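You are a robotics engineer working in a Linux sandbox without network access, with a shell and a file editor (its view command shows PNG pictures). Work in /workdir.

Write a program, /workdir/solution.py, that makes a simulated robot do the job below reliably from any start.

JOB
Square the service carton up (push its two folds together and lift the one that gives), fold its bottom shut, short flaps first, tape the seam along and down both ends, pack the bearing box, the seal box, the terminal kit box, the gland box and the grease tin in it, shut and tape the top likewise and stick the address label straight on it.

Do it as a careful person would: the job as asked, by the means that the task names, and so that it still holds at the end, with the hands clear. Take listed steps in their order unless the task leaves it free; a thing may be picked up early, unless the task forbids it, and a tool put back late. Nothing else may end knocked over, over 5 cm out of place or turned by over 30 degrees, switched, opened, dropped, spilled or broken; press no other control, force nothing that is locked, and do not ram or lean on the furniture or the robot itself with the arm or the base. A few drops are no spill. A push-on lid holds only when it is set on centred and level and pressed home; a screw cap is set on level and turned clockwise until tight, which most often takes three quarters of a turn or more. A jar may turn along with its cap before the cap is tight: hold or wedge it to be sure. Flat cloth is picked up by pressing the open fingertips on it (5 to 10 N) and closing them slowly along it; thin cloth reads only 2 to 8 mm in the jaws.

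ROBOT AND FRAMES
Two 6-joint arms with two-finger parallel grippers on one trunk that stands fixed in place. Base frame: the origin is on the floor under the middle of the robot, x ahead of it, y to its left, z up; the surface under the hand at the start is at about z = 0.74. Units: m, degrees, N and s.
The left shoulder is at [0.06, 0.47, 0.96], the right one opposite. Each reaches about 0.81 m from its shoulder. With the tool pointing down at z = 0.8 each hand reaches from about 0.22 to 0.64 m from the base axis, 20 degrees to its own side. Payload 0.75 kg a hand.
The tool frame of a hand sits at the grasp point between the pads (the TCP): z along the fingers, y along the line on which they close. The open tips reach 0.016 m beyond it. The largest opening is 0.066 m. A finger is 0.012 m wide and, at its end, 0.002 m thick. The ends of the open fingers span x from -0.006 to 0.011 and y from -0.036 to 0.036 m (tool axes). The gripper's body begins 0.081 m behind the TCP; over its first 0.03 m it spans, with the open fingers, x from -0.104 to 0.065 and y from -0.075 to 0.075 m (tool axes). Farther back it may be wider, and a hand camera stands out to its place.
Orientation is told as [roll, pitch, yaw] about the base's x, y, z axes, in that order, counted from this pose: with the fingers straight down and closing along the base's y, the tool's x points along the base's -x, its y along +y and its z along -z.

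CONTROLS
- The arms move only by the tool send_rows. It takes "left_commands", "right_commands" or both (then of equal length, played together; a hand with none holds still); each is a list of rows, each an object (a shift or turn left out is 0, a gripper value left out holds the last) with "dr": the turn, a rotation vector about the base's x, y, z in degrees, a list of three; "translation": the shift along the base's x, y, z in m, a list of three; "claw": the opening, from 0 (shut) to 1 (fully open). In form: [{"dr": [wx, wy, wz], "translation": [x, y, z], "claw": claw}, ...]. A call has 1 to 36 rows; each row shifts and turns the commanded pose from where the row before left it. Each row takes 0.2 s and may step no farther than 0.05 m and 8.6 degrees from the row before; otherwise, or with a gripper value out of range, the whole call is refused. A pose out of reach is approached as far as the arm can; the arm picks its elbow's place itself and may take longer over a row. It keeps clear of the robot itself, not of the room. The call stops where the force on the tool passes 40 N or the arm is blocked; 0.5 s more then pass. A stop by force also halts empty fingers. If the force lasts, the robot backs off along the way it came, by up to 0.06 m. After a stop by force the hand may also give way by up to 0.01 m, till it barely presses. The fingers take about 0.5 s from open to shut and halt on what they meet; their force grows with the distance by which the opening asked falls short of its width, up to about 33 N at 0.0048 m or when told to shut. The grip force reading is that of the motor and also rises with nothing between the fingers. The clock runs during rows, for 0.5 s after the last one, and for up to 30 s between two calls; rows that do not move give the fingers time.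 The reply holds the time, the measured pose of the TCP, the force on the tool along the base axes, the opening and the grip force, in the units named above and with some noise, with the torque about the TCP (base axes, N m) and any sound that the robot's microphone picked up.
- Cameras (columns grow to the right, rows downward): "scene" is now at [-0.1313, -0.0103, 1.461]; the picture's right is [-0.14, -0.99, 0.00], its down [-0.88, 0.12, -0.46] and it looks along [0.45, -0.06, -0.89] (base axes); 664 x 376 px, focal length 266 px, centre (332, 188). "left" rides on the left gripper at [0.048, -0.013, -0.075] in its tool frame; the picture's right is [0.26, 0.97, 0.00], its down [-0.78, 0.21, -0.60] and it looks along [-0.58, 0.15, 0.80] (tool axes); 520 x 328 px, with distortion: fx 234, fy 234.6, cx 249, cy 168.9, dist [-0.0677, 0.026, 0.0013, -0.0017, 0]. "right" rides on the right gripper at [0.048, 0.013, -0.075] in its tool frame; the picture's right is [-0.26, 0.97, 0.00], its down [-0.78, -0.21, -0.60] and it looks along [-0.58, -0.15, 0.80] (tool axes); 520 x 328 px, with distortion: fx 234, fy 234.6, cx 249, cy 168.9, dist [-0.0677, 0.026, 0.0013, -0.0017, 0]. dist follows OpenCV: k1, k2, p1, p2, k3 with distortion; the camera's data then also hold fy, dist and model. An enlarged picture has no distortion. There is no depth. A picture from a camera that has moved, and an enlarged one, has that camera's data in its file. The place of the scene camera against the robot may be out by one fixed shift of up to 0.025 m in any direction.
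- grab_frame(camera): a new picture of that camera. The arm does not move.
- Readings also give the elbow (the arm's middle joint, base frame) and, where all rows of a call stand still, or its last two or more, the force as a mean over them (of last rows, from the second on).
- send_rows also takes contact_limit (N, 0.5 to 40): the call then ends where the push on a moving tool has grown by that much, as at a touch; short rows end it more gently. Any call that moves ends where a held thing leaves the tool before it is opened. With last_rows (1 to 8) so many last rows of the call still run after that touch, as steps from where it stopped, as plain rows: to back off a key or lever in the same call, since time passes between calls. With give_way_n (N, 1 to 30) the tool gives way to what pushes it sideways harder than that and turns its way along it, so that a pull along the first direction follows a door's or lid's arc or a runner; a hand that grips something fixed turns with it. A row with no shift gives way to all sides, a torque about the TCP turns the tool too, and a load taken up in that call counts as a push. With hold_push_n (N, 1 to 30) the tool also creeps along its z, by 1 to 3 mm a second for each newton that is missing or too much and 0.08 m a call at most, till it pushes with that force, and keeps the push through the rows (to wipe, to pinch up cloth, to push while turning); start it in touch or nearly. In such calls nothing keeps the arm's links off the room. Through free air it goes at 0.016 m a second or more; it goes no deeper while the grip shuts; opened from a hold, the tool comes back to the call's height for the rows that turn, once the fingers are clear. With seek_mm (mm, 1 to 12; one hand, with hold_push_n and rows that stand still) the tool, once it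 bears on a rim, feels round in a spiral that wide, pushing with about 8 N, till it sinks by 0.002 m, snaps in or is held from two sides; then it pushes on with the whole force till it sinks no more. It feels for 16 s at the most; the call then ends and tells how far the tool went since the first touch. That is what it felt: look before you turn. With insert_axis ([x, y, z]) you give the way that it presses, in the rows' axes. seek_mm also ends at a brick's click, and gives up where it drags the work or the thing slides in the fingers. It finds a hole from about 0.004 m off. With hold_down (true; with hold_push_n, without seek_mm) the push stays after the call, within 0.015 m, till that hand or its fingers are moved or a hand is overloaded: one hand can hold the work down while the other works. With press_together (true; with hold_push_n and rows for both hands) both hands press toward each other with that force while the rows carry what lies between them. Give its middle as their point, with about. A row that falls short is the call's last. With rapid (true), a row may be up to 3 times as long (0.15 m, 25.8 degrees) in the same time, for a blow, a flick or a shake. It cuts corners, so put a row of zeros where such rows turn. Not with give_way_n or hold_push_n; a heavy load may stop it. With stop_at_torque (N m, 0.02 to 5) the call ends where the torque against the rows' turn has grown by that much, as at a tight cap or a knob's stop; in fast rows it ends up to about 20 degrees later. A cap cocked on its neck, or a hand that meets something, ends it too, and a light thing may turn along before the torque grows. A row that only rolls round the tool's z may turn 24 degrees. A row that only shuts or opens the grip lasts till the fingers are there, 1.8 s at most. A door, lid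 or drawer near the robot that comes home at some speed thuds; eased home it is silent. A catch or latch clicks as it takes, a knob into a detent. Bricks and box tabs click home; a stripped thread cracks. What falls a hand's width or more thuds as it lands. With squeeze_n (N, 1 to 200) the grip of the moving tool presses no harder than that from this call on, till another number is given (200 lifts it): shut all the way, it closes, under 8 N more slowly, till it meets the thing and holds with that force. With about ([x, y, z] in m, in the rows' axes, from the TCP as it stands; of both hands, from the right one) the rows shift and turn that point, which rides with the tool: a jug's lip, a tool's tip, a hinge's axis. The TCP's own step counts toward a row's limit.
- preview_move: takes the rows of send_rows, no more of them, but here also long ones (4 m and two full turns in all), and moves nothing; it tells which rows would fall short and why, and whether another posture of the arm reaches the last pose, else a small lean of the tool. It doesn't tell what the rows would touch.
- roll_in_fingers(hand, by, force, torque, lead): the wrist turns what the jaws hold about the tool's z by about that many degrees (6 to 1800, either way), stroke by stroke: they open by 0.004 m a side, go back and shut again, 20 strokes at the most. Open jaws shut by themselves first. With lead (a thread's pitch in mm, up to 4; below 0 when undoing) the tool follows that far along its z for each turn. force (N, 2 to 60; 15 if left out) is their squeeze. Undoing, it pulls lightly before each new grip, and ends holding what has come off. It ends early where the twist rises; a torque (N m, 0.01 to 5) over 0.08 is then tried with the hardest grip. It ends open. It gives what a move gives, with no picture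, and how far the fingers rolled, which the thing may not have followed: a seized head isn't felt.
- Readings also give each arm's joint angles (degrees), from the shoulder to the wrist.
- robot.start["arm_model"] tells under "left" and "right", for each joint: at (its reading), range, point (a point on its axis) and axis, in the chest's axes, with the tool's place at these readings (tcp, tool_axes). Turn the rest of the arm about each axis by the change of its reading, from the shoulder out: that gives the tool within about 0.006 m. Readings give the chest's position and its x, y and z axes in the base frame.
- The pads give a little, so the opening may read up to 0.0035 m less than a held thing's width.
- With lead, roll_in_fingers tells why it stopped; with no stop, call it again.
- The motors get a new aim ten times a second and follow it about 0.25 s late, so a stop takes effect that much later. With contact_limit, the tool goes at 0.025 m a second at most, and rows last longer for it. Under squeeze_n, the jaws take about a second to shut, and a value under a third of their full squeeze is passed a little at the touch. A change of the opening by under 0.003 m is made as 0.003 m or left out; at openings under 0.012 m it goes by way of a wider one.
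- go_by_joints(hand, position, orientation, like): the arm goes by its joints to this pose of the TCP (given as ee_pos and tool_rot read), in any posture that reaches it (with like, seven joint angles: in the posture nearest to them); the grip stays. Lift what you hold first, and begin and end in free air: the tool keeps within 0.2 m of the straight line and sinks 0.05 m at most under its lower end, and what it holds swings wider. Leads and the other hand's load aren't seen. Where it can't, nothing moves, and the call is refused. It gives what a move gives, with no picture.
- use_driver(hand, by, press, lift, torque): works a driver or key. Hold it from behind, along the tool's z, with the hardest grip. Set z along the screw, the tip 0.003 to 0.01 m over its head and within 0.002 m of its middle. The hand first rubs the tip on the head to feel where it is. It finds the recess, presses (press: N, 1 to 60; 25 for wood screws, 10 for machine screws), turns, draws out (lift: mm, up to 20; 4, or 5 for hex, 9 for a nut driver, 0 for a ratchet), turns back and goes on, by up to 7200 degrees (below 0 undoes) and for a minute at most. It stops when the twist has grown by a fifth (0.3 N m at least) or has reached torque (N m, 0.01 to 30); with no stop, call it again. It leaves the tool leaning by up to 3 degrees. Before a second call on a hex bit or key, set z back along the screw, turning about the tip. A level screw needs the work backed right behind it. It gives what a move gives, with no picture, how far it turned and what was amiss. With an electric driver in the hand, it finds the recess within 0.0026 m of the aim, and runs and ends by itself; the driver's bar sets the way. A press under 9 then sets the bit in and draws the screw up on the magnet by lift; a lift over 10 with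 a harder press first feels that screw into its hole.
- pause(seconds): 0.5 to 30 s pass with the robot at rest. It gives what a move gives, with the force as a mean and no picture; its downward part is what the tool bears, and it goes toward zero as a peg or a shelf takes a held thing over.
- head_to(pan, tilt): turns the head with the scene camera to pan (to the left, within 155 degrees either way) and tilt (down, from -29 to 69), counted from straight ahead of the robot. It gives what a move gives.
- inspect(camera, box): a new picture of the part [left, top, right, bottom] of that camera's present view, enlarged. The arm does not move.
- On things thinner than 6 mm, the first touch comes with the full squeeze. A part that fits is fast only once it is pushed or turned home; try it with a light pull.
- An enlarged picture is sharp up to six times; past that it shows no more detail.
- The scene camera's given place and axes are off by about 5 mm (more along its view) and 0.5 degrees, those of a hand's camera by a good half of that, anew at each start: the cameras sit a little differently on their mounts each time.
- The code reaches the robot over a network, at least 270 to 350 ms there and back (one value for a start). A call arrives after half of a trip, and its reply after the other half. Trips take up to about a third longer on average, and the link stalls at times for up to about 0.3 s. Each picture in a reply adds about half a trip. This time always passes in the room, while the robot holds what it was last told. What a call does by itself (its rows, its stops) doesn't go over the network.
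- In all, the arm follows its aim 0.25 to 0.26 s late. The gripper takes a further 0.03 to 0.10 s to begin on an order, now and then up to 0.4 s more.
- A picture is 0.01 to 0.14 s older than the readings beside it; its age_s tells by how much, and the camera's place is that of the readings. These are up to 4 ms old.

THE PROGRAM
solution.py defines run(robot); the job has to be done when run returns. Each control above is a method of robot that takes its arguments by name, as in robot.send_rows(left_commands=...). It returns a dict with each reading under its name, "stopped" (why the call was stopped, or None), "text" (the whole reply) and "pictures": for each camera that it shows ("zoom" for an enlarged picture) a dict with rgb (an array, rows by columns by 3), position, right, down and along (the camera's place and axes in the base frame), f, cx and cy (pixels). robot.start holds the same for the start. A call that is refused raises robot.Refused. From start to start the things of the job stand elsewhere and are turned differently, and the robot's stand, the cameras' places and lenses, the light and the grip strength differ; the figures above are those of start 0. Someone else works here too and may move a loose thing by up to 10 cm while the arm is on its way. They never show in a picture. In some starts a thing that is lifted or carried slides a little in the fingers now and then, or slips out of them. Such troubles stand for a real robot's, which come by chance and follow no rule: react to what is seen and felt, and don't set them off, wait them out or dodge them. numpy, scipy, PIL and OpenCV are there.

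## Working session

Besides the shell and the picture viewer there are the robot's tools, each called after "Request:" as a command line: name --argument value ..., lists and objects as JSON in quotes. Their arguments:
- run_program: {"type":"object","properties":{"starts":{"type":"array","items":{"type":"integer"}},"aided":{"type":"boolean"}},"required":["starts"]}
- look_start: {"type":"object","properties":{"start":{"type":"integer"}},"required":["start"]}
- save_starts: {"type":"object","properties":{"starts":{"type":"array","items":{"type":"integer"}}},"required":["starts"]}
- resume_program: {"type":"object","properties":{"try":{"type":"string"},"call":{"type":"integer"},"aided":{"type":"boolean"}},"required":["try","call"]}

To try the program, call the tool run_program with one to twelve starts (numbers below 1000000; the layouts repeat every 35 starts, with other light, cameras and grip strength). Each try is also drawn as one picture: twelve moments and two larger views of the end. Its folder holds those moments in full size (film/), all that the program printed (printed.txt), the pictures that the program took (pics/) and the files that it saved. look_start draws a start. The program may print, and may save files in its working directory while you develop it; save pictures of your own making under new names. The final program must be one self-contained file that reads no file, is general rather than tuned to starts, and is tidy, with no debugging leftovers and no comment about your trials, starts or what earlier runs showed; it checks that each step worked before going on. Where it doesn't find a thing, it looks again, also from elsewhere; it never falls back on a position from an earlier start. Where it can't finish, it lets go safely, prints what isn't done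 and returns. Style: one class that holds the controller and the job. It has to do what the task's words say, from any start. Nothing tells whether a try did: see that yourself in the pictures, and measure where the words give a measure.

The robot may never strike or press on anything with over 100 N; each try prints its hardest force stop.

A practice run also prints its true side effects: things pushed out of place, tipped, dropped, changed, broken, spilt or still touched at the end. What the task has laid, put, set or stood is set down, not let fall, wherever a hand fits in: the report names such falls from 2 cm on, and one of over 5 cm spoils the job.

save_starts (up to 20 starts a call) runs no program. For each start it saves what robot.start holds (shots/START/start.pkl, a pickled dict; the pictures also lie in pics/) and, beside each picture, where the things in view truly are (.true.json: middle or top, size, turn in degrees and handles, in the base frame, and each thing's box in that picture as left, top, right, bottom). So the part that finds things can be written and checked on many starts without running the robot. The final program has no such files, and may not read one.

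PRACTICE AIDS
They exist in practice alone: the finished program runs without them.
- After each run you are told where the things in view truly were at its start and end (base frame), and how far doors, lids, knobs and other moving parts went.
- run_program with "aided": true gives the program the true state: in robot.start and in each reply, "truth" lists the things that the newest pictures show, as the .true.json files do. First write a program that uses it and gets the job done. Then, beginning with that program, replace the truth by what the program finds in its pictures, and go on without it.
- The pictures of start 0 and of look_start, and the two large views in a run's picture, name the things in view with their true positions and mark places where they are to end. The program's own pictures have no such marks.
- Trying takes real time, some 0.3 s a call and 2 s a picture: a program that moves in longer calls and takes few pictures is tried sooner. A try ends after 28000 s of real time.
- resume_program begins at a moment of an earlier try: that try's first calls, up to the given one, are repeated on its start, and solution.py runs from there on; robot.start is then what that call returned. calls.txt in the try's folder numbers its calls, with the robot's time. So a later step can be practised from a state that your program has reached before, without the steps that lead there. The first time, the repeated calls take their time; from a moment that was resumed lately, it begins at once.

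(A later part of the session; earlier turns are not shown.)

```bash
cd /workdir; cat src/10_arms.py src/20_eyes.py
```

```text
class Packer:
    def __init__(self, robot):
        self.robot = robot
        self.reading = dict(robot.start)
        self.error = {LEFT: ARM_DOUBT * 0, RIGHT: ARM_DOUBT * 0, 'scene': SCENE_DOUBT * 0}
        self.goal = {hand: shifted(self.read_pose(hand)) for hand in HANDS}
        self.command = {hand: self.read_pose(hand) for hand in HANDS}
        self.last_way = {hand: np.zeros(6) for hand in HANDS}
        self.trim = {hand: np.zeros(6) for hand in HANDS}
        self.load = {hand: (0, ZERO) for hand in HANDS}
        self.working_point = {hand: ZERO for hand in HANDS}
        self.bend = {hand: 1 for hand in HANDS}
        self.heard = ''
        self.overview = None
        self.carton, self.shape, self.rim, self.flaps, self.slant = None, flat_carton(), RIM_ON_FLAPS, None, 0
        self.edge, self.site, self.push_line, self.slide = 0, SITE, 0, 0
        self.gun_place, self.gun_in_hand = None, None
        self.places, self.packed, self.in_hand, self.label_skew = {}, [], None, 0
        self.obstacles = {'platform': (ZERO, vec(.36, 1.6, .093))}

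    # ---- The arms: soft joints with friction, which read a few degrees wrong ----

    def call(self, control, **arguments):
        try:
            reply = getattr(self.robot, control)(**arguments)
        except self.robot.Refused as refusal:
            raise Trouble(f'{control} was refused: {refusal}')
        self.reading.update(reply)
        self.heard += reply.get('heard') or ''
        return reply

    def read_pose(self, hand):
        angles = self.reading[hand + '_tool_rot']
        return vec(self.reading[hand + '_ee_pos']), Rotation.from_euler('xyz', angles, degrees=True).as_matrix() @ DOWN

    def opening(self, hand):
        return self.reading[hand + '_opening']

    def true_pose(self, hand, joints):
        error = self.error[hand]
        point, rotation, _ = forward(hand, joints + error[:2].ravel())
        tilt = spin(error[5])
        return shoulder(hand) + error[4] + tilt @ (point - shoulder(hand)), tilt @ rotation

    def pose(self, hand):
        return self.true_pose(hand, inverse(hand, self.read_pose(hand), self.bend[hand]))

    def joints(self, hand, pose):
        """What the joints read when the tool truly has this pose."""
        error = self.error[hand]
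        back = spin(-error[5])
        pose = shoulder(hand) + back @ (pose[0] - shoulder(hand) - error[4]), back @ pose[1]
        return inverse(hand, pose, self.bend[hand]) - error[:2].ravel()

    def strain(self, hand, pose, margin=8):
        """By how much a pose is too far out, or too near the end of a joint."""
        joints = self.joints(hand, pose)
        play = np.r_[joints - JOINT_LOW, JOINT_HIGH - joints, joints[4] * self.bend[hand] - 1].min()
        return max(0, stretch(hand, pose) - EASY_REACH) + np.nan_to_num(np.maximum(0, margin - play) / 100, nan=1)

    def reachable(self, hand, pose, margin=8):
        return self.strain(hand, pose, margin) == 0

    def lead(self, hand, waypoint, way):
        """The command that holds a waypoint against the arm's sag, its friction, its load and the push asked."""
        joints = self.joints(hand, waypoint)
        if not np.all((JOINT_LOW < joints) & (joints < JOINT_HIGH)):
            raise Trouble(f'the {hand} arm cannot reach {waypoint[0].round(3)}')
        rates = jacobian(hand, joints)
        lever = rates[2]
        sag = vec(0, -.15 - 2.2 * lever[1], .45, -2.6 * lever[3], -1.2 * lever[4], 0)
        friction = vec(.15, .1 + 1.15 * abs(lever[1]), .32, .18, .22, .1)
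        weight, centre = self.load[hand]
        wrench = waypoint[2] + at(ZERO, waypoint[1], Z * weight, centre)[2]
        return forward(hand, joints - sag + friction * way + np.degrees(wrench @ rates / STIFFNESS) + self.trim[hand])[:2]

    def move(self, left=None, right=None, speed=.15, turning=35, rows=1, rest=1, claw=None, sliding=1., **options):
        """Takes each hand through its waypoint or list of waypoints, in step with the other."""
        routes = {hand: route if isinstance(route, list) else [route]
                  for hand, route in zip(HANDS, (left, right)) if route is not None}
        ticks = [{hand: (self.goal[hand], self.last_way[hand]) for hand in routes}]
        for leg in range(max(map(len, routes.values()))):
            ends = {hand: (ticks[-1][hand][0], route[min(leg, len(route) - 1)]) for hand, route in routes.items()}
            count = max(rows, *(steps_between(*pair, speed * .2, turning * .2) for pair in ends.values()))
            for share in np.arange(1, count + 1) / count:
                before, after = ticks[-1], {}
                for hand, pair in ends.items():
                    waypoint = blend(*pair, share)
                    turned = self.joints(hand, waypoint) - self.joints(hand, before[hand][0])
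                    way = np.clip(before[hand][1] + turned / .04, -1, 1)
                    after[hand] = waypoint, way, self.lead(hand, waypoint, way * sliding)
                ticks.append(after)
        self.send(ticks[1:] + ticks[-1:] * rest, claw if isinstance(claw, dict) else dict.fromkeys(routes, claw), options)

    def send(self, ticks, claws, options, stops=0):
        """Plays the ticks' commands. The joints' friction can pass for a blow, most of all far out, so after a stop
        the rest is tried slowly."""
        rows, tick_of_row, last = {hand: [] for hand in ticks[0]}, [], dict(self.command)
        for index, tick in enumerate(ticks):
            parts = max(1, *(steps_between(last[hand], tick[hand][2], *((.006, 2) if stops else (.049, 8.5))) for hand in tick))
            tick_of_row += [index] * parts
            for hand, (_, _, command) in tick.items():
                rows[hand] += [{'translation': ((command[0] - last[hand][0]) / parts).tolist(),
                                'dr': (rotvec(command[1] @ last[hand][1].T) / parts).tolist(),
                                **({} if claws.get(hand) is None else {'claw': float(claws[hand])})}] * parts
                last[hand] = command
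        for first in range(0, len(tick_of_row), 36):
            reply = self.call('send_rows', **{hand + '_commands': rows[hand][first:first + 36] for hand in rows}, **options)
            stop = reply['stopped'] or 'out of reach' * ('out of reach' in reply['text'])
            if stop:
                held = {hand: (self.goal[hand], self.last_way[hand], self.command[hand]) for hand in HANDS}
                self.command = {hand: self.read_pose(hand) for hand in HANDS}
                blow = re.search(r'row (\d+) \((left|right) hand\): the force', stop)
                if blow and stops < (3 if stretch(blow[2], self.read_pose(blow[2])) > .5 else 1):
                    rest = ticks[tick_of_row[first + int(blow[1]) - 1]:]
                    return self.send([{**held, **tick} for tick in rest], claws, options, stops + 1)
                self.goal = {hand: shifted(self.pose(hand)) for hand in HANDS}
                self.trim = {hand: np.zeros(6) for hand in HANDS}
                raise Trouble(f'a move was cut short ({stop})')
        for hand, state in ticks[-1].items():
            self.goal[hand], self.last_way[hand], self.command[hand] = state

    def shift(self, left=None, right=None, **options):
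        self.move(*(by if by is None else shifted(self.goal[hand], by) for hand, by in zip(HANDS, (left, right))), **options)

    def grip(self, claw, *hands, **options):
        self.move(**{hand: self.goal[hand] for hand in hands}, claw=claw, rest=4, **options)

    def travel(self, left=None, right=None, **options):
        """Goes through free air by the joints, sinking no lower than at either end."""
        routes = {}
        ends = {hand: end for hand, end in zip(HANDS, (left, right)) if end is not None}
        spans = {hand: (self.joints(hand, self.goal[hand]), self.joints(hand, end)) for hand, end in ends.items()}
        widest = np.max([np.abs(last - first) for first, last in spans.values()])
        if np.isnan(widest):
            raise Trouble('a pose is out of reach')
        for hand, (first, last) in spans.items():
            floor = min(lowest(self.goal[hand]), lowest(ends[hand]))
            poses = [self.true_pose(hand, joints) for joints in np.linspace(first, last, int(widest / 7) + 2)[1:]]
            routes[hand] = [shifted(pose, Z * max(0, floor - lowest(pose))) for pose in poses]
            self.trim[hand] = np.zeros(6)
        self.move(**routes, speed=.22, turning=40, **options)

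    def restart_arm(self, hand, pose):
        """Brings an arm, whatever its posture and last command, to a pose in free air."""
        self.trim[hand], self.last_way[hand] = np.zeros(6), np.zeros(6)
        command = self.lead(hand, pose, 0)
        self.call('go_by_joints', hand=hand, position=command[0].tolist(), like=np.insert(self.joints(hand, pose), 2, 0).tolist(),
                  orientation=Rotation.from_matrix(command[1] @ DOWN).as_euler('xyz', degrees=True).tolist())
        self.goal[hand], self.command[hand] = pose, command

    def lag(self, hand):
        goal, pose = self.goal[hand], self.pose(hand)
        return goal[0] - pose[0] + (goal[1] - pose[1]) @ self.working_point[hand]

    def settle(self, *hands, rounds=2, along=(X, Y, Z)):
        """Trims away what is left between the hands and their goals, along some of the carton's axes."""
        axes = vec(along) @ rz(self.carton[2]).T
        for _ in range(rounds):
            lags = {hand: axes @ self.lag(hand) @ axes for hand in hands}
            lags = {hand: np.clip(lag, -.008, .008) for hand, lag in lags.items() if np.linalg.norm(lag) > .001}
            if not lags:
                return
            for hand, lag in lags.items():
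                rates = jacobian(hand, self.joints(hand, self.goal[hand]))
                turn = np.r_[np.degrees(np.linalg.solve(rates[:3, :3], lag)), ZERO]
                turn[np.abs(turn) < .04] = 0
                self.trim[hand] = self.trim[hand] + turn * np.where(self.last_way[hand] * turn < 0, .5, 1)
                self.last_way[hand] = np.where(turn, np.sign(turn), self.last_way[hand])
            self.move(**{hand: self.goal[hand] for hand in lags})

    def lower(self, *hands, by):
        """Goes down through what should be free air, and gives up if it is not."""
        for _ in range(count := int(np.ceil(by / .012))):
            self.shift(**dict.fromkeys(hands, -Z * by / count), speed=.06)
            if min(self.lag(hand)[2] for hand in hands) < -.008:
                raise Trouble('something is in the way of a hand')

    def feel(self, *hands, way=-Z, step=.004, most=.04, lag=.0035):
        """Steps the hands along a direction until each is held up, and leaves them just touching."""
        touches = {}
        for _ in range(round(most / step)):
            self.shift(**{hand: way * step for hand in hands if hand not in touches}, speed=.03)
            for hand in hands:
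                if hand not in touches and self.lag(hand) @ way > lag:
                    touches[hand] = shifted(self.goal[hand], -way * (self.lag(hand) @ way))
            if len(touches) == len(hands):
                return self.move(**touches, sliding=0)
        raise Trouble('nothing was felt where something should be')

    # ---- The cameras ----

    def snap(self, camera, box=None):
        """A picture without distortion, with the camera's pose as it reads."""
        reply = self.call('inspect', camera=camera, box=box) if box else self.call('grab_frame', camera=camera)
        picture, = reply['pictures'].values()
        view = dict(camera=camera, rgb=picture['rgb'].astype('f4'), eye=vec(picture['position']),
                    axes=np.c_[picture['right'], picture['down'], picture['along']],
                    focal=vec(picture['f'], picture.get('fy', picture['f'])), centre=vec(picture['cx'], picture['cy']))
        if picture.get('dist') is not None:
            lens = np.r_[np.c_[np.diag(view['focal']), view['centre']], [Z]]
            maps = cv2.initUndistortRectifyMap(lens, vec(picture['dist']), None, lens, view['rgb'].shape[1::-1], cv2.CV_32F)
            view['rgb'] = sample(view['rgb'], np.dstack(maps))
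        if camera in HANDS:
            point, rotation = self.read_pose(camera)
            view.update(joints=inverse(camera, (point, rotation), self.bend[camera]),
                        eye=(view['eye'] - point) @ rotation, axes=rotation.T @ view['axes'])
        return view

    def corrected(self, view):
        camera = view['camera']
        point, rotation = self.true_pose(camera, view['joints']) if camera in HANDS else (ZERO, np.eye(3))
        shift, turn = self.error[camera][2:4] if camera in HANDS else self.error[camera]
        return dict(view, eye=point + rotation @ (view['eye'] + shift), axes=rotation @ spin(turn) @ view['axes'])

    def look(self, camera):
        return self.corrected(self.snap(camera))

    def zoom_box(self, point, radius):
        """The part of the scene camera's view that holds a ball of this radius."""
        view = self.corrected(self.overview)
        size = vec(view['rgb'].shape[1::-1])
        half = size * np.clip(radius * view['focal'][1] / np.linalg.norm(point - view['eye']) / size[1], 1 / 12, .5)
        middle = np.clip(project(view, point), half, size - half)
        return np.r_[middle - half, middle + half].round().astype(int).tolist()

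    def zoom(self, point, radius):
        return self.corrected(self.snap('scene', self.zoom_box(point, radius)))

    def search(self, view, shape, likeness, around, half_size, yaws, cell=.003):
        """The place near `around` at which a shape best covers the pixels of its colour, and how well (up to 1)."""
        height = max(part[:, 2].max() for part in shape)
        xs, ys = (middle + np.arange(-half, half, cell) for middle, half in zip(around, half_size))
        ground = np.dstack([*np.meshgrid(xs, ys, indexing='ij'), np.full((len(xs), len(ys)), BENCH + height)])
        score = np.nan_to_num(likeness(self.balanced(view, sample(view['rgb'], project(view, ground))))).astype('f4')
        half, best = int(max(np.abs(part).max() for part in shape) * 1.3 / cell) + 12, (-1, None)
        for yaw in yaws:
            rays = np.concatenate(placed(shape, (*around[:2], yaw))) - view['eye']
            hits = view['eye'] + rays * (BENCH + height - view['eye'][2]) / rays[:, 2:]
            inside = silhouette((hits[:, :2] - around[:2])[:, ::-1] / cell + half, shape, (2 * half + 1,) * 2)[0]
            border = cv2.dilate(inside, np.ones((7, 7))) - inside
            match = cv2.filter2D(score, -1, inside / inside.sum() - border / border.sum(), borderType=cv2.BORDER_CONSTANT)
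            i, j = np.unravel_index(match.argmax(), match.shape)
            best = max(best, (match[i, j], (xs[i], ys[j], yaw)))
        return vec(best[1]), best[0]

    def balanced(self, view, colours):
        """Colours as multiples of the bench's."""
        seen = sample(view['rgb'], project(view, block(np.arange(.32, .62, .01), np.arange(-.5, .5, .01), [BENCH])))
        seen = seen[seen.max(1) > np.nanmedian(seen.max(1)) / 2]
        tinge = np.ptp(seen, axis=1) / seen.max(1)
        return colours / np.median(seen[tinge <= np.percentile(tinge, 40)], 0)

    def search_print(self, view, item, around, half_size, cell=.002):
        """The place near `around` at which an item's colour and print show best, and how well (up to 1)."""
        xs, ys = (middle + np.arange(-half, half, cell) for middle, half in zip(around, half_size))
        ground = block(xs, ys, [BENCH + item.size[2]]).reshape(len(xs), len(ys), 3)
        colours = np.nan_to_num(self.balanced(view, sample(view['rgb'], project(view, ground))))
        seen, like = colours @ item.tint, item.likeness(colours).astype(float)
        span = np.arange(-(half := int(np.hypot(*item.size[:2]) / 2 / cell)), half + 1) * cell
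        candidates = []
        for yaw in range(0, 360, 6):
            points = block(span, span, [0]).reshape(len(span), -1, 3) @ rz(yaw)
            top = np.all(np.abs(points) < item.size * .47, axis=2)
            top, shades = top / top.sum(), print_shades(item, points)
            own = top * (shades > .5 if item.marks is not BOX_PRINT else shades < .1)
            shades -= (shades * top).sum()
            spread = cv2.filter2D(seen ** 2, -1, top) - cv2.filter2D(seen, -1, top) ** 2 + .002
            match = (cv2.filter2D(seen, -1, shades * top) / np.sqrt(spread * (shades ** 2 * top).sum())
                     * np.minimum(cv2.filter2D(like, -1, own / own.sum()) * 1.4, 1))
            i, j = np.unravel_index(match.argmax(), match.shape)
            candidates.append((match[i, j], xs[i], ys[j], yaw))
        fits = [self.locate_print(view, item, vec(place)) for match, *place in sorted(candidates)[-6:] if match > .5]
        return max(fits, key=lambda fit: fit[1], default=(None, 0))

    def locate_print(self, view, item, place):
        change, match = fit_print(view, item, lambda values: (spot(place + values, item.size[2]), rz(place[2] + values[2])),
                                  vec(.004, .004, 4))
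        return place + change, match

    def locate(self, shape, guess, views, tint=WARM, reach=20, doubt=(.02, .02, 5)):
        place = fit_outline(lambda values: (placed(shape, values), views), vec(guess), vec(doubt), tint, reach)
        return place, max(confirmed(view, placed(shape, place), tint) for view in views)

    def find(self, thing):
        """A thing's place, from the scene camera; None if it is not seen."""
        place, match = self.search(self.look('scene'), thing.patch, thing.likeness, vec(.47, 0), (.33, .7), thing.yaws)
        view = self.zoom(placed([np.concatenate(thing.outline)], place)[0].mean(0), .17)
        place, share = self.locate(thing.outline, place, [view], thing.tint)
        self.drawn(thing.name, [view], placed(thing.outline, place), place, match, share)  #dev
        return place if match > .3 and share > .4 else None

    def side_views(self, hand):
        """Pictures of a hand's side of the bench: first from the head, then from the hand."""
        self.park(hand)
        yield self.zoom(vec(.46, .3 * SIDE[hand], BENCH), .3)
        for x, y in ((.33, .15), (.58, .12), (.58, .42), (.33, .45)):
            target = vec(x, y * SIDE[hand], BENCH)
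            self.travel(**{hand: facing(hand, vec(x / 2 + .14, (y / 2 + .2) * SIDE[hand], 1.1), target)}, rest=3)
            yield self.look(hand)
        self.park(hand)

    def survey(self, hand, wanted):
        """Notes where the things still on a hand's side are, and looks on until the wanted items are among them."""
        items = [item for item in GOODS[hand] + [LABEL] * (hand == LEFT) if item.name not in self.packed]
        around, found = vec(.47, .3 * SIDE[hand], 0), {}
        for count, view in enumerate(self.side_views(hand)):
            for item in items:
                place, match = (None, 0) if item.name in found else self.search_print(view, item, around, (.28, .34))
                if match > .78:
                    found[item.name] = place
                    self.obstacles[item.name] = ((moved(place, y=.015), FEEDER) if item is LABEL else
                                                 (place, item.size, item.size[0] / 2 * (item is TIN)))
                self.seen(item.name, match, place)  #dev
            if count == 0:
                self.survey_tools(hand, view)
            if all(item.name in found or item.name in self.packed for item in wanted):
                return self.places.update(found)
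        raise Trouble(' and '.join(f'the {item.name}' for item in wanted if item.name not in found) + ' cannot be seen')

    def survey_tools(self, hand, view):
        if hand == LEFT:
            place, match = self.search(view, SPARE_ROLL.patch, SPARE_ROLL.likeness, vec(.47, .52), (.2, .2), [0])
            if match > .4:
                self.obstacles[SPARE_ROLL.name] = place, vec(.108, .108, .048), .054
        elif (place := self.find(GUN)) is not None:
            self.obstacles['roll on the gun'] = moved(place, -.105, .06), vec(.11, .11, .058), .055
            self.obstacles[GUN.name] = moved(place, -.142, .02), vec(.31, .05, .055)

    def crowding(self, points, margin):
        """How far things come within this margin of the points; those that have to stay where they are count more."""
        goods = [item.name for hand in HANDS for item in GOODS[hand]]
        return sum(max(0, margin - clearance(points, [obstacle])) * (2 if name in goods else 6)
                   for name, obstacle in self.obstacles.items())

    def free_places(self, wanted, outline, margin, obstacles, xs, ys):
        """Places near the wanted one, those first that keep the outline's points this far from the obstacles."""
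        def cost(place):
            gap = clearance(placed([outline], place)[0], obstacles)
            return np.linalg.norm(place - wanted) + 2 * max(0, margin - gap) + 20 * max(0, .008 - gap)

        return sorted(block(xs, ys, wanted[2:]), key=cost)

    def reach_over(self, hand, thing, waypoint):
        """Brings a hand to `waypoint(place)` over a thing and gives its place, as seen from there."""
        for _ in range(5):
            place = self.find(thing)
            if place is not None:
                self.travel(**{hand: waypoint(place)}, rest=3)
                view = self.look(hand)
                seen, share = self.locate(thing.outline, place, [view], thing.tint, doubt=(.008, .008, 4))
                self.drawn(thing.name, [view], placed(thing.outline, seen), seen, share)  #dev
                if share > .45:
                    return seen
            self.park(hand)
        raise Trouble(f'the {thing.name} is not found')

    def calibration_poses(self, hand, target, count=9):
        """Poses that show the target, with the joints set as differently as may be."""
        poses = [facing(hand, vec(x, target[1] + y * SIDE[hand], z), target, roll)
                 for x, y, z, roll in product((.24, .33, .42, .51), (-.1, .02, .14, .26), (1, 1.1, 1.18), range(0, 360, 45))]
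        poses = [pose for pose in poses if self.reachable(hand, pose, 14) and lowest(pose) > .92
                 and (pose[0] + HULL @ pose[1].T)[:, 0].max() < .6 and np.linalg.norm(pose[0] - target) > .22]
        joints = vec([self.joints(hand, pose) for pose in poses])
        apart = np.linalg.norm((joints[:, None] - joints) * (2, 2, 2, 1, 1.5, .7), axis=2)
        chosen = [np.argmin(np.abs(joints - self.joints(hand, self.goal[hand])).sum(1))]
        while len(chosen) < count:
            chosen.append(apart[chosen].min(0).argmax())
        for i in range(1, count):
            chosen[i:] = sorted(chosen[i:], key=lambda other: apart[chosen[i - 1], other])
        return [poses[i] for i in chosen]

    def fit_errors(self, place, views):
        """Finds the arms' and cameras' errors from pictures of the flat carton."""
        def model(values):
            rows = values.reshape(-1, 3)
            self.error = {LEFT: rows[1:7], RIGHT: rows[7:13], 'scene': rows[13:]}
            return placed(flat_carton(), rows[0]), [self.corrected(view) for view in views]

        guess = np.r_[[place], self.error[LEFT], self.error[RIGHT], self.error['scene']].ravel()
        values = fit_outline(model, guess, np.r_[[(.03, .03, 3)], ARM_DOUBT, ARM_DOUBT, SCENE_DOUBT].ravel(), WARM, 45)
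        shape, views = model(values)
        return values[:3], [confirmed(view, shape, WARM) for view in views]
```

```bash
cd /workdir; cat src/40_tape.py src/60_close.py src/70_label.py
```

```text
    # ---- The tape gun ----

    def with_gun(self, point, rotation, force=ZERO, part=ROLLER):
        """The right hand's waypoint that has a part of the gun at `point`."""
        origin, axes = self.gun_in_hand
        return at(point, rotation @ axes.T, force, origin + axes @ part)

    def over_gun(self, place, height=.07):
        """The hand's waypoint over the lying gun's handle, as little askew as its wrist allows."""
        def over(skew, roll, height):
            return at(placed([GUN_GRIP], place)[0] + Z * height * .6, gun_rotation(place[2] + skew, 0, roll) @ GUN_HOLD,
                      offset=Z * height / 2)

        ways = (0, 4), (0, 9), (3, 12), (7, 14), (11, 16), (15, 18), (20, 20)
        return over(*next((way for way in ways if all(-164 < self.joints(RIGHT, over(*way, up))[5] < 0 for up in (0, .07))),
                          ways[-1]), height)

    def gun_raising(self, lift=0.):
        """The gun's way from lying to upright. Its heel stays on the bench at first, or it would droop in the fingers."""
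        point, rotation, _ = self.over_gun(self.gun_place, 0)
        yaw, _, first = Rotation.from_matrix(rotation @ GUN_HOLD.T).as_euler('ZYX', degrees=True)
        heel = point + rz(yaw) @ (GUN_HEEL - GUN_GRIP)
        pull, turn = max(.03, heel[0] - .6), (yaw + 20) / 2
        return [self.with_gun(heel - X * pull * share + Z * lift * roll / 60, gun_rotation(yaw - turn * share, pitch, roll), part=GUN_HEEL)
                for share, pitch, roll in ((0, 0, first), (0, 6, first + 12), (.2, 11, 39), (.55, 15, 49), (1, 20, 60))
                ] + [self.with_gun(vec(.48, -.38, BENCH + .08), gun_rotation(-40, 75))]

    def take_gun(self):
        """The wrist has to be bent back for taking it and forward for taping, or a joint would meet its end."""
        self.flip_wrist(RIGHT)
        self.gun_place = self.reach_over(RIGHT, GUN, self.over_gun)
        self.move(right=self.over_gun(self.gun_place, .04), claw=.7)
        self.settle(RIGHT)
        self.move(right=self.over_gun(self.gun_place, .001), speed=.05)
        self.settle(RIGHT)
        self.grip(0, RIGHT)
        self.note('gun gripped', self.opening(RIGHT), at=spot(self.gun_place))  #dev
        self.gun_in_hand = -GUN_HOLD.T @ GUN_GRIP, GUN_HOLD.T
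        self.load[RIGHT] = 2, ZERO
        *on_bench, upright = self.gun_raising()
        self.move(right=on_bench, turning=25)
        self.load[RIGHT] = 3.9, (GUN_CENTRE - GUN_GRIP) @ GUN_HOLD
        self.move(right=upright, turning=25)
        self.flip_wrist(RIGHT)
        self.travel(right=self.with_gun(vec(.42, -.28, BENCH + .16), gun_rotation(self.carton[2], 90)), rest=3)
        self.measure_gun((.004, .001, .003, 2, 8, 2))

    def measure_gun(self, doubt=(.001, .0005, .001, .5, 3, 2)):
        """Sees how the gun sits in the fingers."""
        view, (point, rotation), (origin, axes) = self.look(RIGHT), self.pose(RIGHT), self.gun_in_hand

        def model(values):
            turned = axes @ spin(values[3:])
            self.gun_in_hand = origin + axes @ (GUN_GRIP + values[:3]) - turned @ GUN_GRIP, turned
            return [point + (self.gun_in_hand[0] + part @ turned.T) @ rotation.T for part in GUN.outline], [view]

        values = fit_outline(model, np.zeros(6), vec(doubt), WARM, 45)
        shape, _ = model(values)
        self.working_point[RIGHT] = self.gun_in_hand[0] + self.gun_in_hand[1] @ ROLLER
        self.drawn('tape gun', [view], shape, values, confirmed(view, shape, WARM))  #dev

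    def roller_push(self, way):
        """How hard the roller presses this way, from the torque on the wrist's last joint, which has little friction."""
        rotation, (weight, centre) = self.pose(RIGHT)[1], self.load[RIGHT]
        torque = self.reading['right_moment'] + np.cross(rotation @ centre, Z * weight)
        return torque @ rotation[:, 2] / (np.cross(way, rotation @ self.working_point[RIGHT]) @ rotation[:, 2])

    def put_gun_back(self):
        self.flip_wrist(RIGHT)
        upright, *on_bench = self.gun_raising(.012)[::-1]
        self.travel(right=upright)
        self.move(right=on_bench[0], turning=25)
        self.load[RIGHT] = 2, ZERO
        self.move(right=on_bench[1:], turning=25)
        self.load[RIGHT], self.working_point[RIGHT] = (0, ZERO), ZERO
        self.shift(right=-Z * .005, speed=.03)
        self.grip(.6, RIGHT)
        self.move(right=self.over_gun(self.gun_place))
        self.flip_wrist(RIGHT)

    def tape_seam(self):
        """Rolls the tape up the far end, along the seam and down the near end, and cuts it there."""
        turn, end = rz(self.carton[2]), .124 + ROLLER_RADIUS

        def roller(u, height, pitch, force=ZERO, by=ZERO):
            point = spot(self.carton, self.rim + .002) + turn @ (vec(u, 0, height) + by)
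            return self.with_gun(point, gun_rotation(self.carton[2], pitch), turn @ force)

        def roll(way, station, force, depth=0.):
            self.move(right=roller(*station, way * force, way * depth), speed=.03, turning=15, rows=3, rest=2)
            self.settle(RIGHT, rounds=1, along=(Y, Z) if way[0] else [Y])
            self.roller('roll', depth, self.roller_push(turn @ way))  #dev

        def along_wall(way, stations, droop):
            """The gun yields and droops in the fingers, so it is pushed on at each station until the tape is heard to run."""
            depth = .004
            for height, pitch in stations:
                self.heard = ''
                while True:
                    roll(way, (-way[0] * end, height + droop * depth, pitch), 4, depth)
                    if 'rip' in self.heard or depth > .035 or self.roller_push(turn @ way) > 6.3:
                        break
                    depth += .004
            return depth

        def round_edge(*stations):
            self.trim[RIGHT] = np.zeros(6)
            self.move(right=[roller(*station) for station in stations], speed=.03, turning=15, rest=2)
            self.measure_gun()
            self.move(right=roller(*stations[-1]))
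            self.settle(RIGHT)
            self.roller('edge')  #dev

        def beside_seam(height, press=0.):
            return self.on_carton(vec(0, .06, self.rim + .002 + height), aim(-90, 45), -Z * press)

        self.move(right=[roller(.16, -.01, 95, by=-Y * .16), roller(end + .02, -.04, 104), roller(end + .012, -.048, 108)])
        round_edge((end + .006, -.048, 108))
        along_wall(-X, ((-.047, 108), (-.028, 106), (-.01, 104)), .3)
        round_edge((end + .002, -.006, 99), (end + .002, .012, 97), (.126, .02, 97), (.11, .019, 97))
        for u in (.11, .087, .064, .04):
            roll(-Z, (u, ROLLER_RADIUS, 97), 6.5)
        self.shift(left=Z * .025)
        self.move([shifted(self.goal[LEFT], turn @ vec(-.04, .09, .03)), beside_seam(.04), beside_seam(.012)])
        self.settle(LEFT)
        self.move(beside_seam(0, 12), rows=4)
        self.note('side')  #dev
        self.measure_gun()
        for u, pitch in ((.01, 86), (-.02, 70), (-.05, 55), (-.08, 42), (-.1, 34), (-.118, 28)):
            roll(-Z, (u, ROLLER_RADIUS, pitch), 6.5, np.interp(pitch, (28, 70), (.007, 0)))
        round_edge((.008 - end, .017, 26), (-.007 - end, .009, 22), (-.007 - end, -.01, 18))
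        depth = along_wall(X, ((-.01, 18), (-.027, 20), (-.044, 24)), .4)
        for pitch in (34, 44, 52, 58, 64):
            if 'snap' not in self.heard:
                roll(X, (-end, -.042, pitch), 4, depth / 2)
        self.move(right=roller(-end - .035, -.04, 50), speed=.03)
        self.roller('away')  #dev
        self.move(right=[roller(-end - .035, .04, 55), roller(-end, .04, 65, by=-Y * .16)])
        self.measure_gun()
        self.shift(left=Z * .05)
        self.park(LEFT)

    def check_tape(self):
        """Looks for the tape's deeper colour all along the seam, and down both ends."""
        def blueness(view, path, ws):
            colours = sample(view['rgb'], project(view, vec([placed([path + Y * w], self.carton)[0] for w in ws])))
            return np.nanmedian(colours[..., 2] / (colours[..., 0] + 1), 0)

        self.find_standing(90, 90, 3)
        top = block(np.arange(-.11, .111, .02), [0], [self.rim + .002])
        near, far = (block([u], [0], self.rim - vec(.01, .028, .047)) for u in (-.124, .124))
        front = self.zoom(spot(self.carton, self.rim), .16)
        eye, target = placed([vec([(.23, -.13, self.rim + .11), far[1]])], self.carton)[0]
        self.travel(right=facing(RIGHT, eye, target), rest=3)
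        ratios = np.concatenate([blueness(view, path, np.linspace(-.012, .012, 7)) / blueness(view, path, (-.06, -.05, -.04, .04, .05, .06))
                                 for view, path in ((self.look(RIGHT), far), (front, top[::-1]), (front, near))])
        self.park(RIGHT)
        self.log('tape', ratios)  #dev
        if np.any(ratios > .85):
            raise Trouble('the tape has a gap')

    # ---- Closing and labelling ----

    def close_front_flap(self):
        """Turns the carton to where both hands reach its short flaps, and bends the front flap upright again."""
        self.find_standing(0, (AJAR, 0), 8)
        self.take_long_flaps()
        self.slide_to(vec(max(.355, self.edge + .065), self.site[1] + .01, -60))
        self.bend_front_flap((10, 20), 2)
        self.leave_long_flaps()
        self.find_standing(0, 0, 6)

    def fold_short_top_flaps(self):
        self.fold_short_flaps(146)
        self.find_standing(90, 0, 5)

    def turn_back(self):
        self.take_long_flaps()
        self.slide_to(self.site)
        self.leave_long_flaps()
        self.find_standing(90, 0, 5)

    def by_label(self, point, yaw, lean, skew):
        """The left hand's waypoint that has the label's near end between its fingertips, the label pointing along `yaw`."""
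        rotation = aim(yaw, lean, -90)
        return at(point, spin(rotation[:, 1] * skew) @ rotation)

    def label_grasp(self, place):
        """The lean and skew that have room at the feeder and can also lay the label on the carton."""
        options = [(-1, None)]
        for lean, skew in product((70, 60, 80, 50), range(-45, 46, 15)):
            way = [self.by_label(spot(moved(place, y=y), FEEDER[2] + up), place[2] + 90, lean, skew)
                   for y, up in ((-.075, 0), (-PINCH, 0), (-.09, .08), (-.015, .12))]
            way += [self.by_label(spot(moved(self.carton, -PINCH, LABEL_W), up), self.carton[2], laying, skew)
                    for up, laying in ((.2, 70), (.11, 50))]
            if all(self.reachable(LEFT, pose) for pose in way):
                cloud = swept(way[:2], .035)
                room = min(clearance(cloud, self.in_the_way(LABEL)), cloud[:, 2].min() - BENCH, .015)
                options.append((room - (abs(lean - 68) + abs(skew)) / 10000, (lean, skew)))
        self.log('label grasp', *max(options))  #dev
        if max(options)[0] < -.005:
            raise Trouble('there is no room to take the label')
        return max(options)[1]

    def take_label(self):
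        """Pinches the end that overhangs the feeder, and peels the label off."""
        def pinch(y, up=0.):
            return self.by_label(spot(moved(place, y=y), FEEDER[2] + .001 + up), place[2] + 90, lean, self.label_skew)

        self.survey(LEFT, [LABEL])
        place = self.places[LABEL.name]
        self.travel(facing(LEFT, spot(place + (vec(.2, .4, 0) - place) * .3, .25), spot(place, FEEDER[2])), rest=3)
        place, match = self.locate_print(self.look(LEFT), LABEL, place)
        self.log('label', place, match, self.thing(LABEL.name))  #dev
        if match < .75:
            raise Trouble('the label is not where it was')
        self.flip_wrist(LEFT)
        lean, self.label_skew = self.label_grasp(place)
        self.working_point[LEFT] = TIP
        self.travel(pinch(-.09, .08), claw=.5)
        self.move(pinch(-.075))
        self.settle(LEFT)
        self.move(pinch(-PINCH), speed=.04)
        self.settle(LEFT)
        self.grip(0, LEFT)
        self.note('pinched', self.thing(LABEL.name), at=spot(place, .08), radius=.1)  #dev
        self.move([pinch(.027 - PINCH, .063), pinch(.027 - PINCH, .12)], speed=.03)
        self.note('peeled', self.thing(LABEL.name), at=spot(place, .15), radius=.12)  #dev

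    def stick_label(self):
        """The left hand lays it down from its far end, and the right one presses it on all over."""
        def holding(u, up, lean):
            return self.by_label(spot(moved(self.carton, u - PINCH, w), self.rim + .002 + up), self.carton[2] + turn,
                                 lean, self.label_skew)

        def pressing(u, across, up=0.):
            return self.on_carton(vec(u, LABEL_W + across, self.rim + .002 + up), aim(90, 20, 90), -Z * 5 * (up == 0))

        def dab(*us):
            self.move(right=[pressing(u, across * (-1) ** i, up) for i, u in enumerate(us)
                             for across in (-.028, -.01, .01, .028) for up in (.012, 0, 0, .012)], speed=.04, rows=2)

        w, turn = LABEL_W, 0
        middle = spot(moved(self.carton, 0, w), self.rim + .06)
        self.travel(holding(.014, .085, 70), facing(RIGHT, middle + rz(self.carton[2]) @ vec(.03, -.13, .14), middle), rest=3)
        self.settle(LEFT)
        view, (point, rotation) = self.look(RIGHT), self.pose(LEFT)

        def hanging(values):
            axes = rz(self.carton[2]) @ spin(Y * (40 + values[3])) @ spin(vec(values[4], 0, 0)) @ rz(values[5] - 90)
            return point + rotation @ TIP + values[:3] + axes @ Y * PINCH, axes

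        values, match = fit_print(view, LABEL, hanging, vec(.004, .004, .004, 8, 4, 4))
        self.log('hanging', values, match, self.thing(LABEL.name), hanging(values)[0])  #dev
        if match < .45:
            raise Trouble('the label is not in the fingers')
        if abs(values[5]) > 4:
            turn, w = -values[5], w - values[:3] @ rz(self.carton[2]) @ Y - PINCH * np.radians(-values[5])
        self.move([holding(.014, .05, 70), holding(.004, .025, 60), holding(0, .009, 50)], speed=.025)
        self.note('laid', self.thing(LABEL.name), radius=.12)  #dev
        self.travel(right=pressing(.047, 0, .04), claw=0)
        self.move(right=pressing(.047, 0, .012))
        self.settle(RIGHT)
        dab(.047, .028)
        self.move(right=[pressing(.028, 0, .012), pressing(.028, 0)], speed=.04, rows=2)
        self.note('rubbed', self.thing(LABEL.name), radius=.12)  #dev
        self.grip(.2, LEFT)
        self.move([holding(-.03, .011, 50), holding(-.06, .03, 50)], speed=.02)
        self.note('left', self.thing(LABEL.name), radius=.12)  #dev
        self.move(holding(-.06, .1, 50))
        self.flip_wrist(LEFT)
        self.move(right=pressing(.028, 0, .012), speed=.04)
        dab(.01, -.01, -.028, -.047)
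        self.shift(right=Z * .06)
        self.find_standing(90, 90, 3)
        place, match = self.locate_print(self.look(RIGHT), LABEL._replace(size=LABEL.size * (1, 1, 0) + Z * (self.rim + .002)),
                                         moved(self.carton, 0, LABEL_W) - Z * 90)
        self.note('stuck', place, match, self.thing(LABEL.name), radius=.12)  #dev
```

```bash
cd /workdir; cat src/50_pack.py
```

```text
    # ---- Turning over and packing ----

    def lay_on_end(self):
        """Pinches the carton between one fingertip of each hand, turns it straight and rolls it onto its far end."""
        def pinching(place, height, roll, gap=0., push=13.):
            turn = rz(place[2])
            return [at(spot(place, height) + turn @ Y * SIDE[hand] * (.089 + gap),
                       turn @ spin(Y * roll) @ aim(-90 * SIDE[hand], 52, -90 * SIDE[hand]),
                       turn @ Y * -SIDE[hand] * push * (gap == 0), vec(0, -SIDE[hand] * OPENING / 2, .016)) for hand in HANDS]

        def both(*stages, **options):
            self.move(*map(list, zip(*(pinching(*stage) for stage in stages))), **options)

        def carry(end, first, last):
            start, middle = self.carton, .1235      # standing or lying, the height of its centre of mass
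            top = middle + .01 + (last - first) * .0006
            self.travel(*pinching(start, .23, first, .03), claw=1)
            both((start, middle, first, .02), speed=.1)
            self.settle(*HANDS)
            both((start, middle, first, 0, 0), (start, middle, first), rows=4, speed=.04)
            both((start, top, first), (end, top, first), speed=.06, turning=20)
            self.note('lifted')  #dev
            both(*((end, top, roll) for roll in np.linspace(first, last, 10)), turning=20)
            both((end, middle + .012, last), speed=.06)
            both((end, middle - .003, last), speed=.02)
            self.note('down')  #dev
            both((end, middle, last, 0, 0), (end, middle + .005, last, .02), (end, .23, last * .5, .03), rows=3, speed=.1)
            self.carton = end

        def cost(y):
            poses = [pose for x, roll in zip(xs, (-48, 42)) for pose in pinching(vec(x, y, 0), .12, roll, .02)]
            return self.crowding(swept(poses, OPENING), .015) + abs(y - SITE[1]) / 5

        xs = self.site[0], max(.41, self.edge + .13)
        y = min(np.arange(-.08, .011, .01), key=cost)
        carry(vec(xs[0], y, 0), 0, 0)
        carry(vec(xs[1], y, 0), -48, 42)
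        self.carton = self.carton + (-.028, 0, -90)
        self.find_carton(lambda _: lying_carton(ON_ITS_END), [], [])

    def stand_on_bottom(self):
        self.tip_up(ON_ITS_END, vec(max(self.site[0] - .01, self.edge + .09), self.site[1], -90), 68, .025, 30)
        self.carton, self.rim = self.carton * (1, 1, 0), RIM_ON_BOTTOM
        self.find_standing(0, -10, 8)

    def by_flap(self, hand, angle=0., radius=.059, press=0.):
        """The waypoint from which a hand grips the long top flap on its side."""
        rotation = spin(X * SIDE[hand] * angle) @ aim(0, 20 * (hand == LEFT))
        return shifted(self.on_flap(Y * SIDE[hand], angle, rotation, radius, 0, aside=X * -.02 * SIDE[hand]), force=-Z * press)

    def take_long_flaps(self):
        angles = {LEFT: self.flaps[3], RIGHT: self.flaps[2]}
        self.travel(*(shifted(self.by_flap(hand, angles[hand], .12), Z * abs(angles[hand]) * .001) for hand in HANDS), claw=.6)
        self.move(*(self.by_flap(hand, angles[hand], .12) for hand in HANDS))
        self.settle(*HANDS)
        self.move(*(self.by_flap(hand, angles[hand]) for hand in HANDS), speed=.06)
        self.settle(*HANDS)
        self.grip(0, *HANDS)
        self.note('gripped', self.opening(LEFT), self.opening(RIGHT))  #dev
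        self.move(*([self.by_flap(hand, angles[hand] * share) for share in (2 / 3, 1 / 3, 0)] for hand in HANDS), turning=20)

    def slide_to(self, place):
        start = self.carton
        stages = []
        for share in np.linspace(0, 1, 9)[1:]:
            self.carton = start + (place - start) * share
            stages.append([self.by_flap(hand) for hand in HANDS])
        self.move(*map(list, zip(*stages)), speed=.04, turning=15)
        self.note('slid')  #dev

    def bend_front_flap(self, angles, seconds):
        self.move(self.by_flap(LEFT, press=4), [self.by_flap(RIGHT, angle) for angle in angles], turning=20)
        self.call('pause', seconds=seconds)
        self.note('bent')  #dev

    def leave_long_flaps(self, front=0, hands=HANDS):
        angles = {LEFT: 0, RIGHT: front}
        self.move(**{hand: self.by_flap(hand, angles[hand]) for hand in hands}, turning=20)
        self.grip(.6, *hands)
        self.move(**{hand: self.by_flap(hand, angles[hand], .12) for hand in hands}, speed=.1)
        self.shift(**{hand: Z * abs(angles[hand]) * .001 for hand in hands})

    def open_front_flap(self):
        """Slides the carton to where the left hand reaches all of it, and bends the front flap out of that hand's way.

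        The right hand keeps its hold on that flap, to steady the carton.
        """
        for hand in HANDS:
            self.survey(hand, [])
        outline, x = block(np.linspace(-.124, .124, 9), np.linspace(-.13, .089, 8), [0]), max(.35, self.edge + .075)
        place = self.free_places(vec(x, -.01, 25), outline, .025, self.obstacles.values(),
                                 x + np.arange(0, .03, .01), np.arange(-.06, .07, .01))[0]
        self.log('packing site', place)  #dev
        self.take_long_flaps()
        self.slide_to(place)
        self.bend_front_flap(np.arange(0, -76, -15), 10)
        self.bend_front_flap([AJAR], 1)
        self.leave_long_flaps(hands=[LEFT])
        self.settle(RIGHT)

    def above(self, hand, waypoint):
        """Over a waypoint, high enough to clear the carton, and as much nearer to the shoulder as that takes."""
        raised = shifted(waypoint, Z * (.97 - lowest(waypoint)))
        inward = unit((shoulder(hand) - raised[0]) * (1, 1, 0))
        return next(pose for pose in (shifted(raised, inward * step / 100) for step in range(40)) if stretch(hand, pose) < .55)

    def in_the_way(self, item):
        return [obstacle for name, obstacle in self.obstacles.items() if name != item.name] + [self.bulk()]

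    def grasp_pose(self, item, place, grasp, back=0.):
        heading = rz(place[2] + grasp.turn)
        return at(spot(place, item.size[2] - .013 - abs(grasp.roll) * .0002) + heading @ X * grasp.slide,
                  heading @ rz(grasp.skew) @ spin(X * grasp.roll) @ aim(0, grasp.lean), offset=TIP + Z * back)

    def best_grasp(self, hand, item, place, leans, askew=False):
        """The reachable grasp with most room for the hand, and that room."""
        obstacles, points = self.in_the_way(item), hand_points(item.size[0] + .01)
        turns = range(90, 450, 15 if item is TIN else 90 if item is BEARINGS else 180)
        options = [(-1, 0, None)]
        for grasp in map(Grasp._make, product(turns, leans, *[(-20, 0, 20) if askew else [0]] * 2, (-.012, 0, .012) if askew else [0])):
            poses = [self.grasp_pose(item, place, grasp, back) for back in (0, .045)]
            way = poses + [self.above(hand, poses[1])]
            if all(self.reachable(hand, pose) for pose in way) and np.ptp([self.joints(hand, pose) for pose in way], 0).max() < 80:
                cloud = np.concatenate([pose[0] + points @ pose[1].T for pose in poses])
                room = min(clearance(cloud, obstacles), cloud[:, 2].min() - BENCH, .01)
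                strain = (abs(grasp.lean - leans[0]) / 2 + abs(grasp.skew) + 2 * abs(grasp.roll) + abs(grasp.slide) * 1000
                          + abs(self.joints(hand, poses[0])[5]) / 30)
                options.append((room - strain / 10000, room, grasp))
        return max(options)[1:]

    def pick_up(self, hand, item, grasp):
        place, width = self.places[item.name], item.size[0]
        hover = self.grasp_pose(item, place, grasp, .045)
        self.travel(**{hand: self.above(hand, hover)}, claw=1)
        self.move(**{hand: hover}, rest=3)
        place, match = self.locate_print(self.look(hand), item, place)
        self.log('over', item.name, grasp, place, match, self.thing(item.name))  #dev
        if match < .7:
            raise Trouble(f'the {item.name} is not where it was')
        self.working_point[hand] = TIP
        self.move(**{hand: self.grasp_pose(item, place, grasp, .024)}, speed=.06,
                  claw=1 if grasp.skew or grasp.roll else min(1, (width + .012) / OPENING))
        self.settle(hand)
        self.move(**{hand: self.grasp_pose(item, place, grasp)}, speed=.04)
        self.settle(hand, rounds=1)
        self.grip(0, hand)
        self.note('gripped', self.opening(hand), at=spot(place), radius=.1)  #dev
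        if abs(self.opening(hand) - width + .001) > .005:
            raise Trouble(f'the {item.name} is not in the fingers')
        point, rotation = self.grasp_pose(item, place, grasp._replace(skew=0))[:2]
        self.in_hand = (spot(place, item.size[2]) - point) @ rotation, rotation.T @ rz(place[2])
        self.load[hand] = 1, ZERO
        self.shift(**{hand: Z * .05}, speed=.06)
        self.move(**{hand: self.above(hand, self.goal[hand])})

    def measure_held(self, hand, item):
        """Sees how the item sits in the fingers."""
        view, (point, rotation), (origin, axes) = self.look(hand), self.pose(hand), self.in_hand

        def held(values):
            return values[:3] + spin(values[3:]) @ origin, spin(values[3:]) @ axes

        values, match = fit_print(view, item, lambda values: (point + rotation @ held(values)[0], rotation @ held(values)[1]),
                                  vec(.004, .002, .003, 4, 6, 3))
        self.log('held', values, match, self.opening(hand), self.thing(item.name))  #dev
        if match > .7:
            self.in_hand = held(values)
        elif self.opening(hand) < item.size[0] - .01:
            raise Trouble(f'the {item.name} has slipped out of the fingers')

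    def set_down(self, hand, item, route):
        """Lowers the item along the route until it is borne, and lets go of it."""
        self.move(**{hand: route}, speed=.08)
        self.settle(hand)
        self.shift(**{hand: -Z * .012}, speed=.04)
        self.settle(hand, rounds=1, along=(X, Y))
        self.load[hand] = 0, ZERO
        self.feel(hand, step=.003, lag=.003)
        self.grip(min(1, (item.size[0] + .01) / OPENING), hand)
        self.note('set', at=self.goal[hand][0], radius=.12)  #dev

    def put_aside(self, hand, item):
        """Moves an item to a place where it is out of the way and easy to take."""
        room, grasp = self.best_grasp(hand, item, self.places[item.name], (20, 10, 0, 30, 40, 50), True)
        if grasp is None:
            raise Trouble(f'the {item.name} is out of reach')
        reserved = [(self.site, vec(2, 2, 1) * SWEEP, SWEEP)]
        if self.lies_flat():
            reserved.append((moved(self.carton, .085, self.push_line), vec(.52, .02, .1)))
        if GUN.name in self.obstacles:
            reserved.append((moved(self.obstacles[GUN.name][0], -.045, -.09), vec(.2, .2, .1)))
        wanted = vec(.42, .28, 0) if hand == LEFT else vec(self.edge + .07, -.33, 0)
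        places = self.free_places(wanted, drum(0, 0, np.hypot(*item.size[:2]) / 2, [0]), .04, self.in_the_way(item) + reserved,
                                  np.arange(self.edge + .055, .53, .02), np.arange(.12, .6, .02) * SIDE[hand])
        for place, turn in product(places[:120], (-90, -120, -60, -150)):
            place[2] = bearing(spot(place) - shoulder(hand)) + turn
            room_there, release = self.best_grasp(hand, item, place, [grasp.lean])
            if release and room_there > min(room, .01) - .005 and self.best_grasp(hand, item, place, (15, 20, 25))[0] > .005:
                break
        else:
            raise Trouble(f'there is no place for the {item.name}')
        self.log('aside', item.name, self.places[item.name], place, grasp, release)  #dev
        self.pick_up(hand, item, grasp)
        rotation = self.grasp_pose(item, place, release._replace(roll=grasp.roll / 2))[1]
        over = at(spot(place, item.size[2] + .025), rotation, offset=self.in_hand[0])
        self.travel(**{hand: self.above(hand, over)})
        self.set_down(hand, item, [over])
        self.move(**{hand: [shifted(self.goal[hand], Z * .04), self.above(hand, over)]})

    def fetch(self, hand, item, lean):
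        """Picks an item up with the fingers leaning as they have to in the carton."""
        for _ in range(6):
            self.survey(hand, [item])
            room, grasp = self.best_grasp(hand, item, self.places[item.name], lean + vec(0, -5, 5, -10, 10))
            self.log('room', room, grasp)  #dev
            try:
                if room < .003:
                    self.put_aside(hand, item)
                    continue
                self.find_standing(0, (AJAR, 0), 8, [LEFT] if hand == LEFT else HANDS)
                return self.pick_up(hand, item, grasp)
            except Trouble as trouble:
                self.log('TROUBLE in fetch', trouble)  #dev
                self.withdraw(hand)
        raise Trouble(f'the {item.name} cannot be picked up')

    def pack(self, hand, item, u, w, heading, lean):
        """Puts an item on the carton's floor, with the fingers set so that the hand fits in, and gives the way out."""
        def over(height, more_lean=0.):
            return self.on_carton(vec(u, w, FLOOR + item.size[2] + height), aim(heading, lean + more_lean), offset=self.in_hand[0])

        self.fetch(hand, item, lean)
        top = self.above(hand, over(.1, 8))
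        self.travel(**{hand: top}, rest=3)
        self.measure_held(hand, item)
        self.set_down(hand, item, [over(.15, 5), over(.1), over(.022)])
        self.packed.append(item.name)
        del self.obstacles[item.name]
        return [over(.1), over(.15, 5), top]

    def pack_bearings(self):
        """They go to the back, to leave room in front, and the hand can only push them there."""
        def tips(w, height, lean):
            return self.on_carton(vec(.042, w, height), aim(-90, lean))

        self.pack(LEFT, BEARINGS, .042, -.022, -90, 16)
        self.shift(left=Z * .028, speed=.06)
        self.move(tips(-.066, .058, 25), claw=0, speed=.06)
        self.settle(LEFT)
        self.move([tips(-.066, .027, 25), tips(-.03, .027, 16), tips(-.002, .027, 7)], speed=.03)
        self.note('pushed', self.thing(BEARINGS.name), radius=.12)  #dev
        self.move([tips(-.035, .04, 17), tips(-.04, .15, 22), self.above(LEFT, tips(-.04, .15, 28))], speed=.08)

    def pack_seals(self):
        """They are low enough for the short flap to pass over them, so the back of a finger pushes them to the end."""
        def tips(u, height, push=0.):
            return self.on_carton(vec(u, -.042, height), aim(-90, 20), -X * push)

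        way_out = self.pack(LEFT, SEALS, -.028, -.036, -90, 21)
        self.shift(left=Z * .026, speed=.06)
        self.move(tips(.036, .046), claw=1, speed=.06)
        self.settle(LEFT)
        self.move([tips(.036, .02), tips(-.03, .022, 1), tips(-.037, .022, 2)], speed=.03)
        self.note('pushed', self.thing(SEALS.name), radius=.12)  #dev
        self.move([tips(-.02, .04)] + way_out, speed=.08)

    def pack_terminals(self):
        self.move(self.pack(LEFT, TERMINALS, -.02, -.04, -90, 21), speed=.08)

    def pack_glands(self):
        self.move(self.pack(LEFT, GLANDS, .042, -.044, -90, 22), speed=.08)

    def pack_tin(self):
        self.leave_long_flaps(AJAR, [RIGHT])
        self.move(right=self.pack(RIGHT, TIN, -.021, .04, 110, 36), speed=.08)
```

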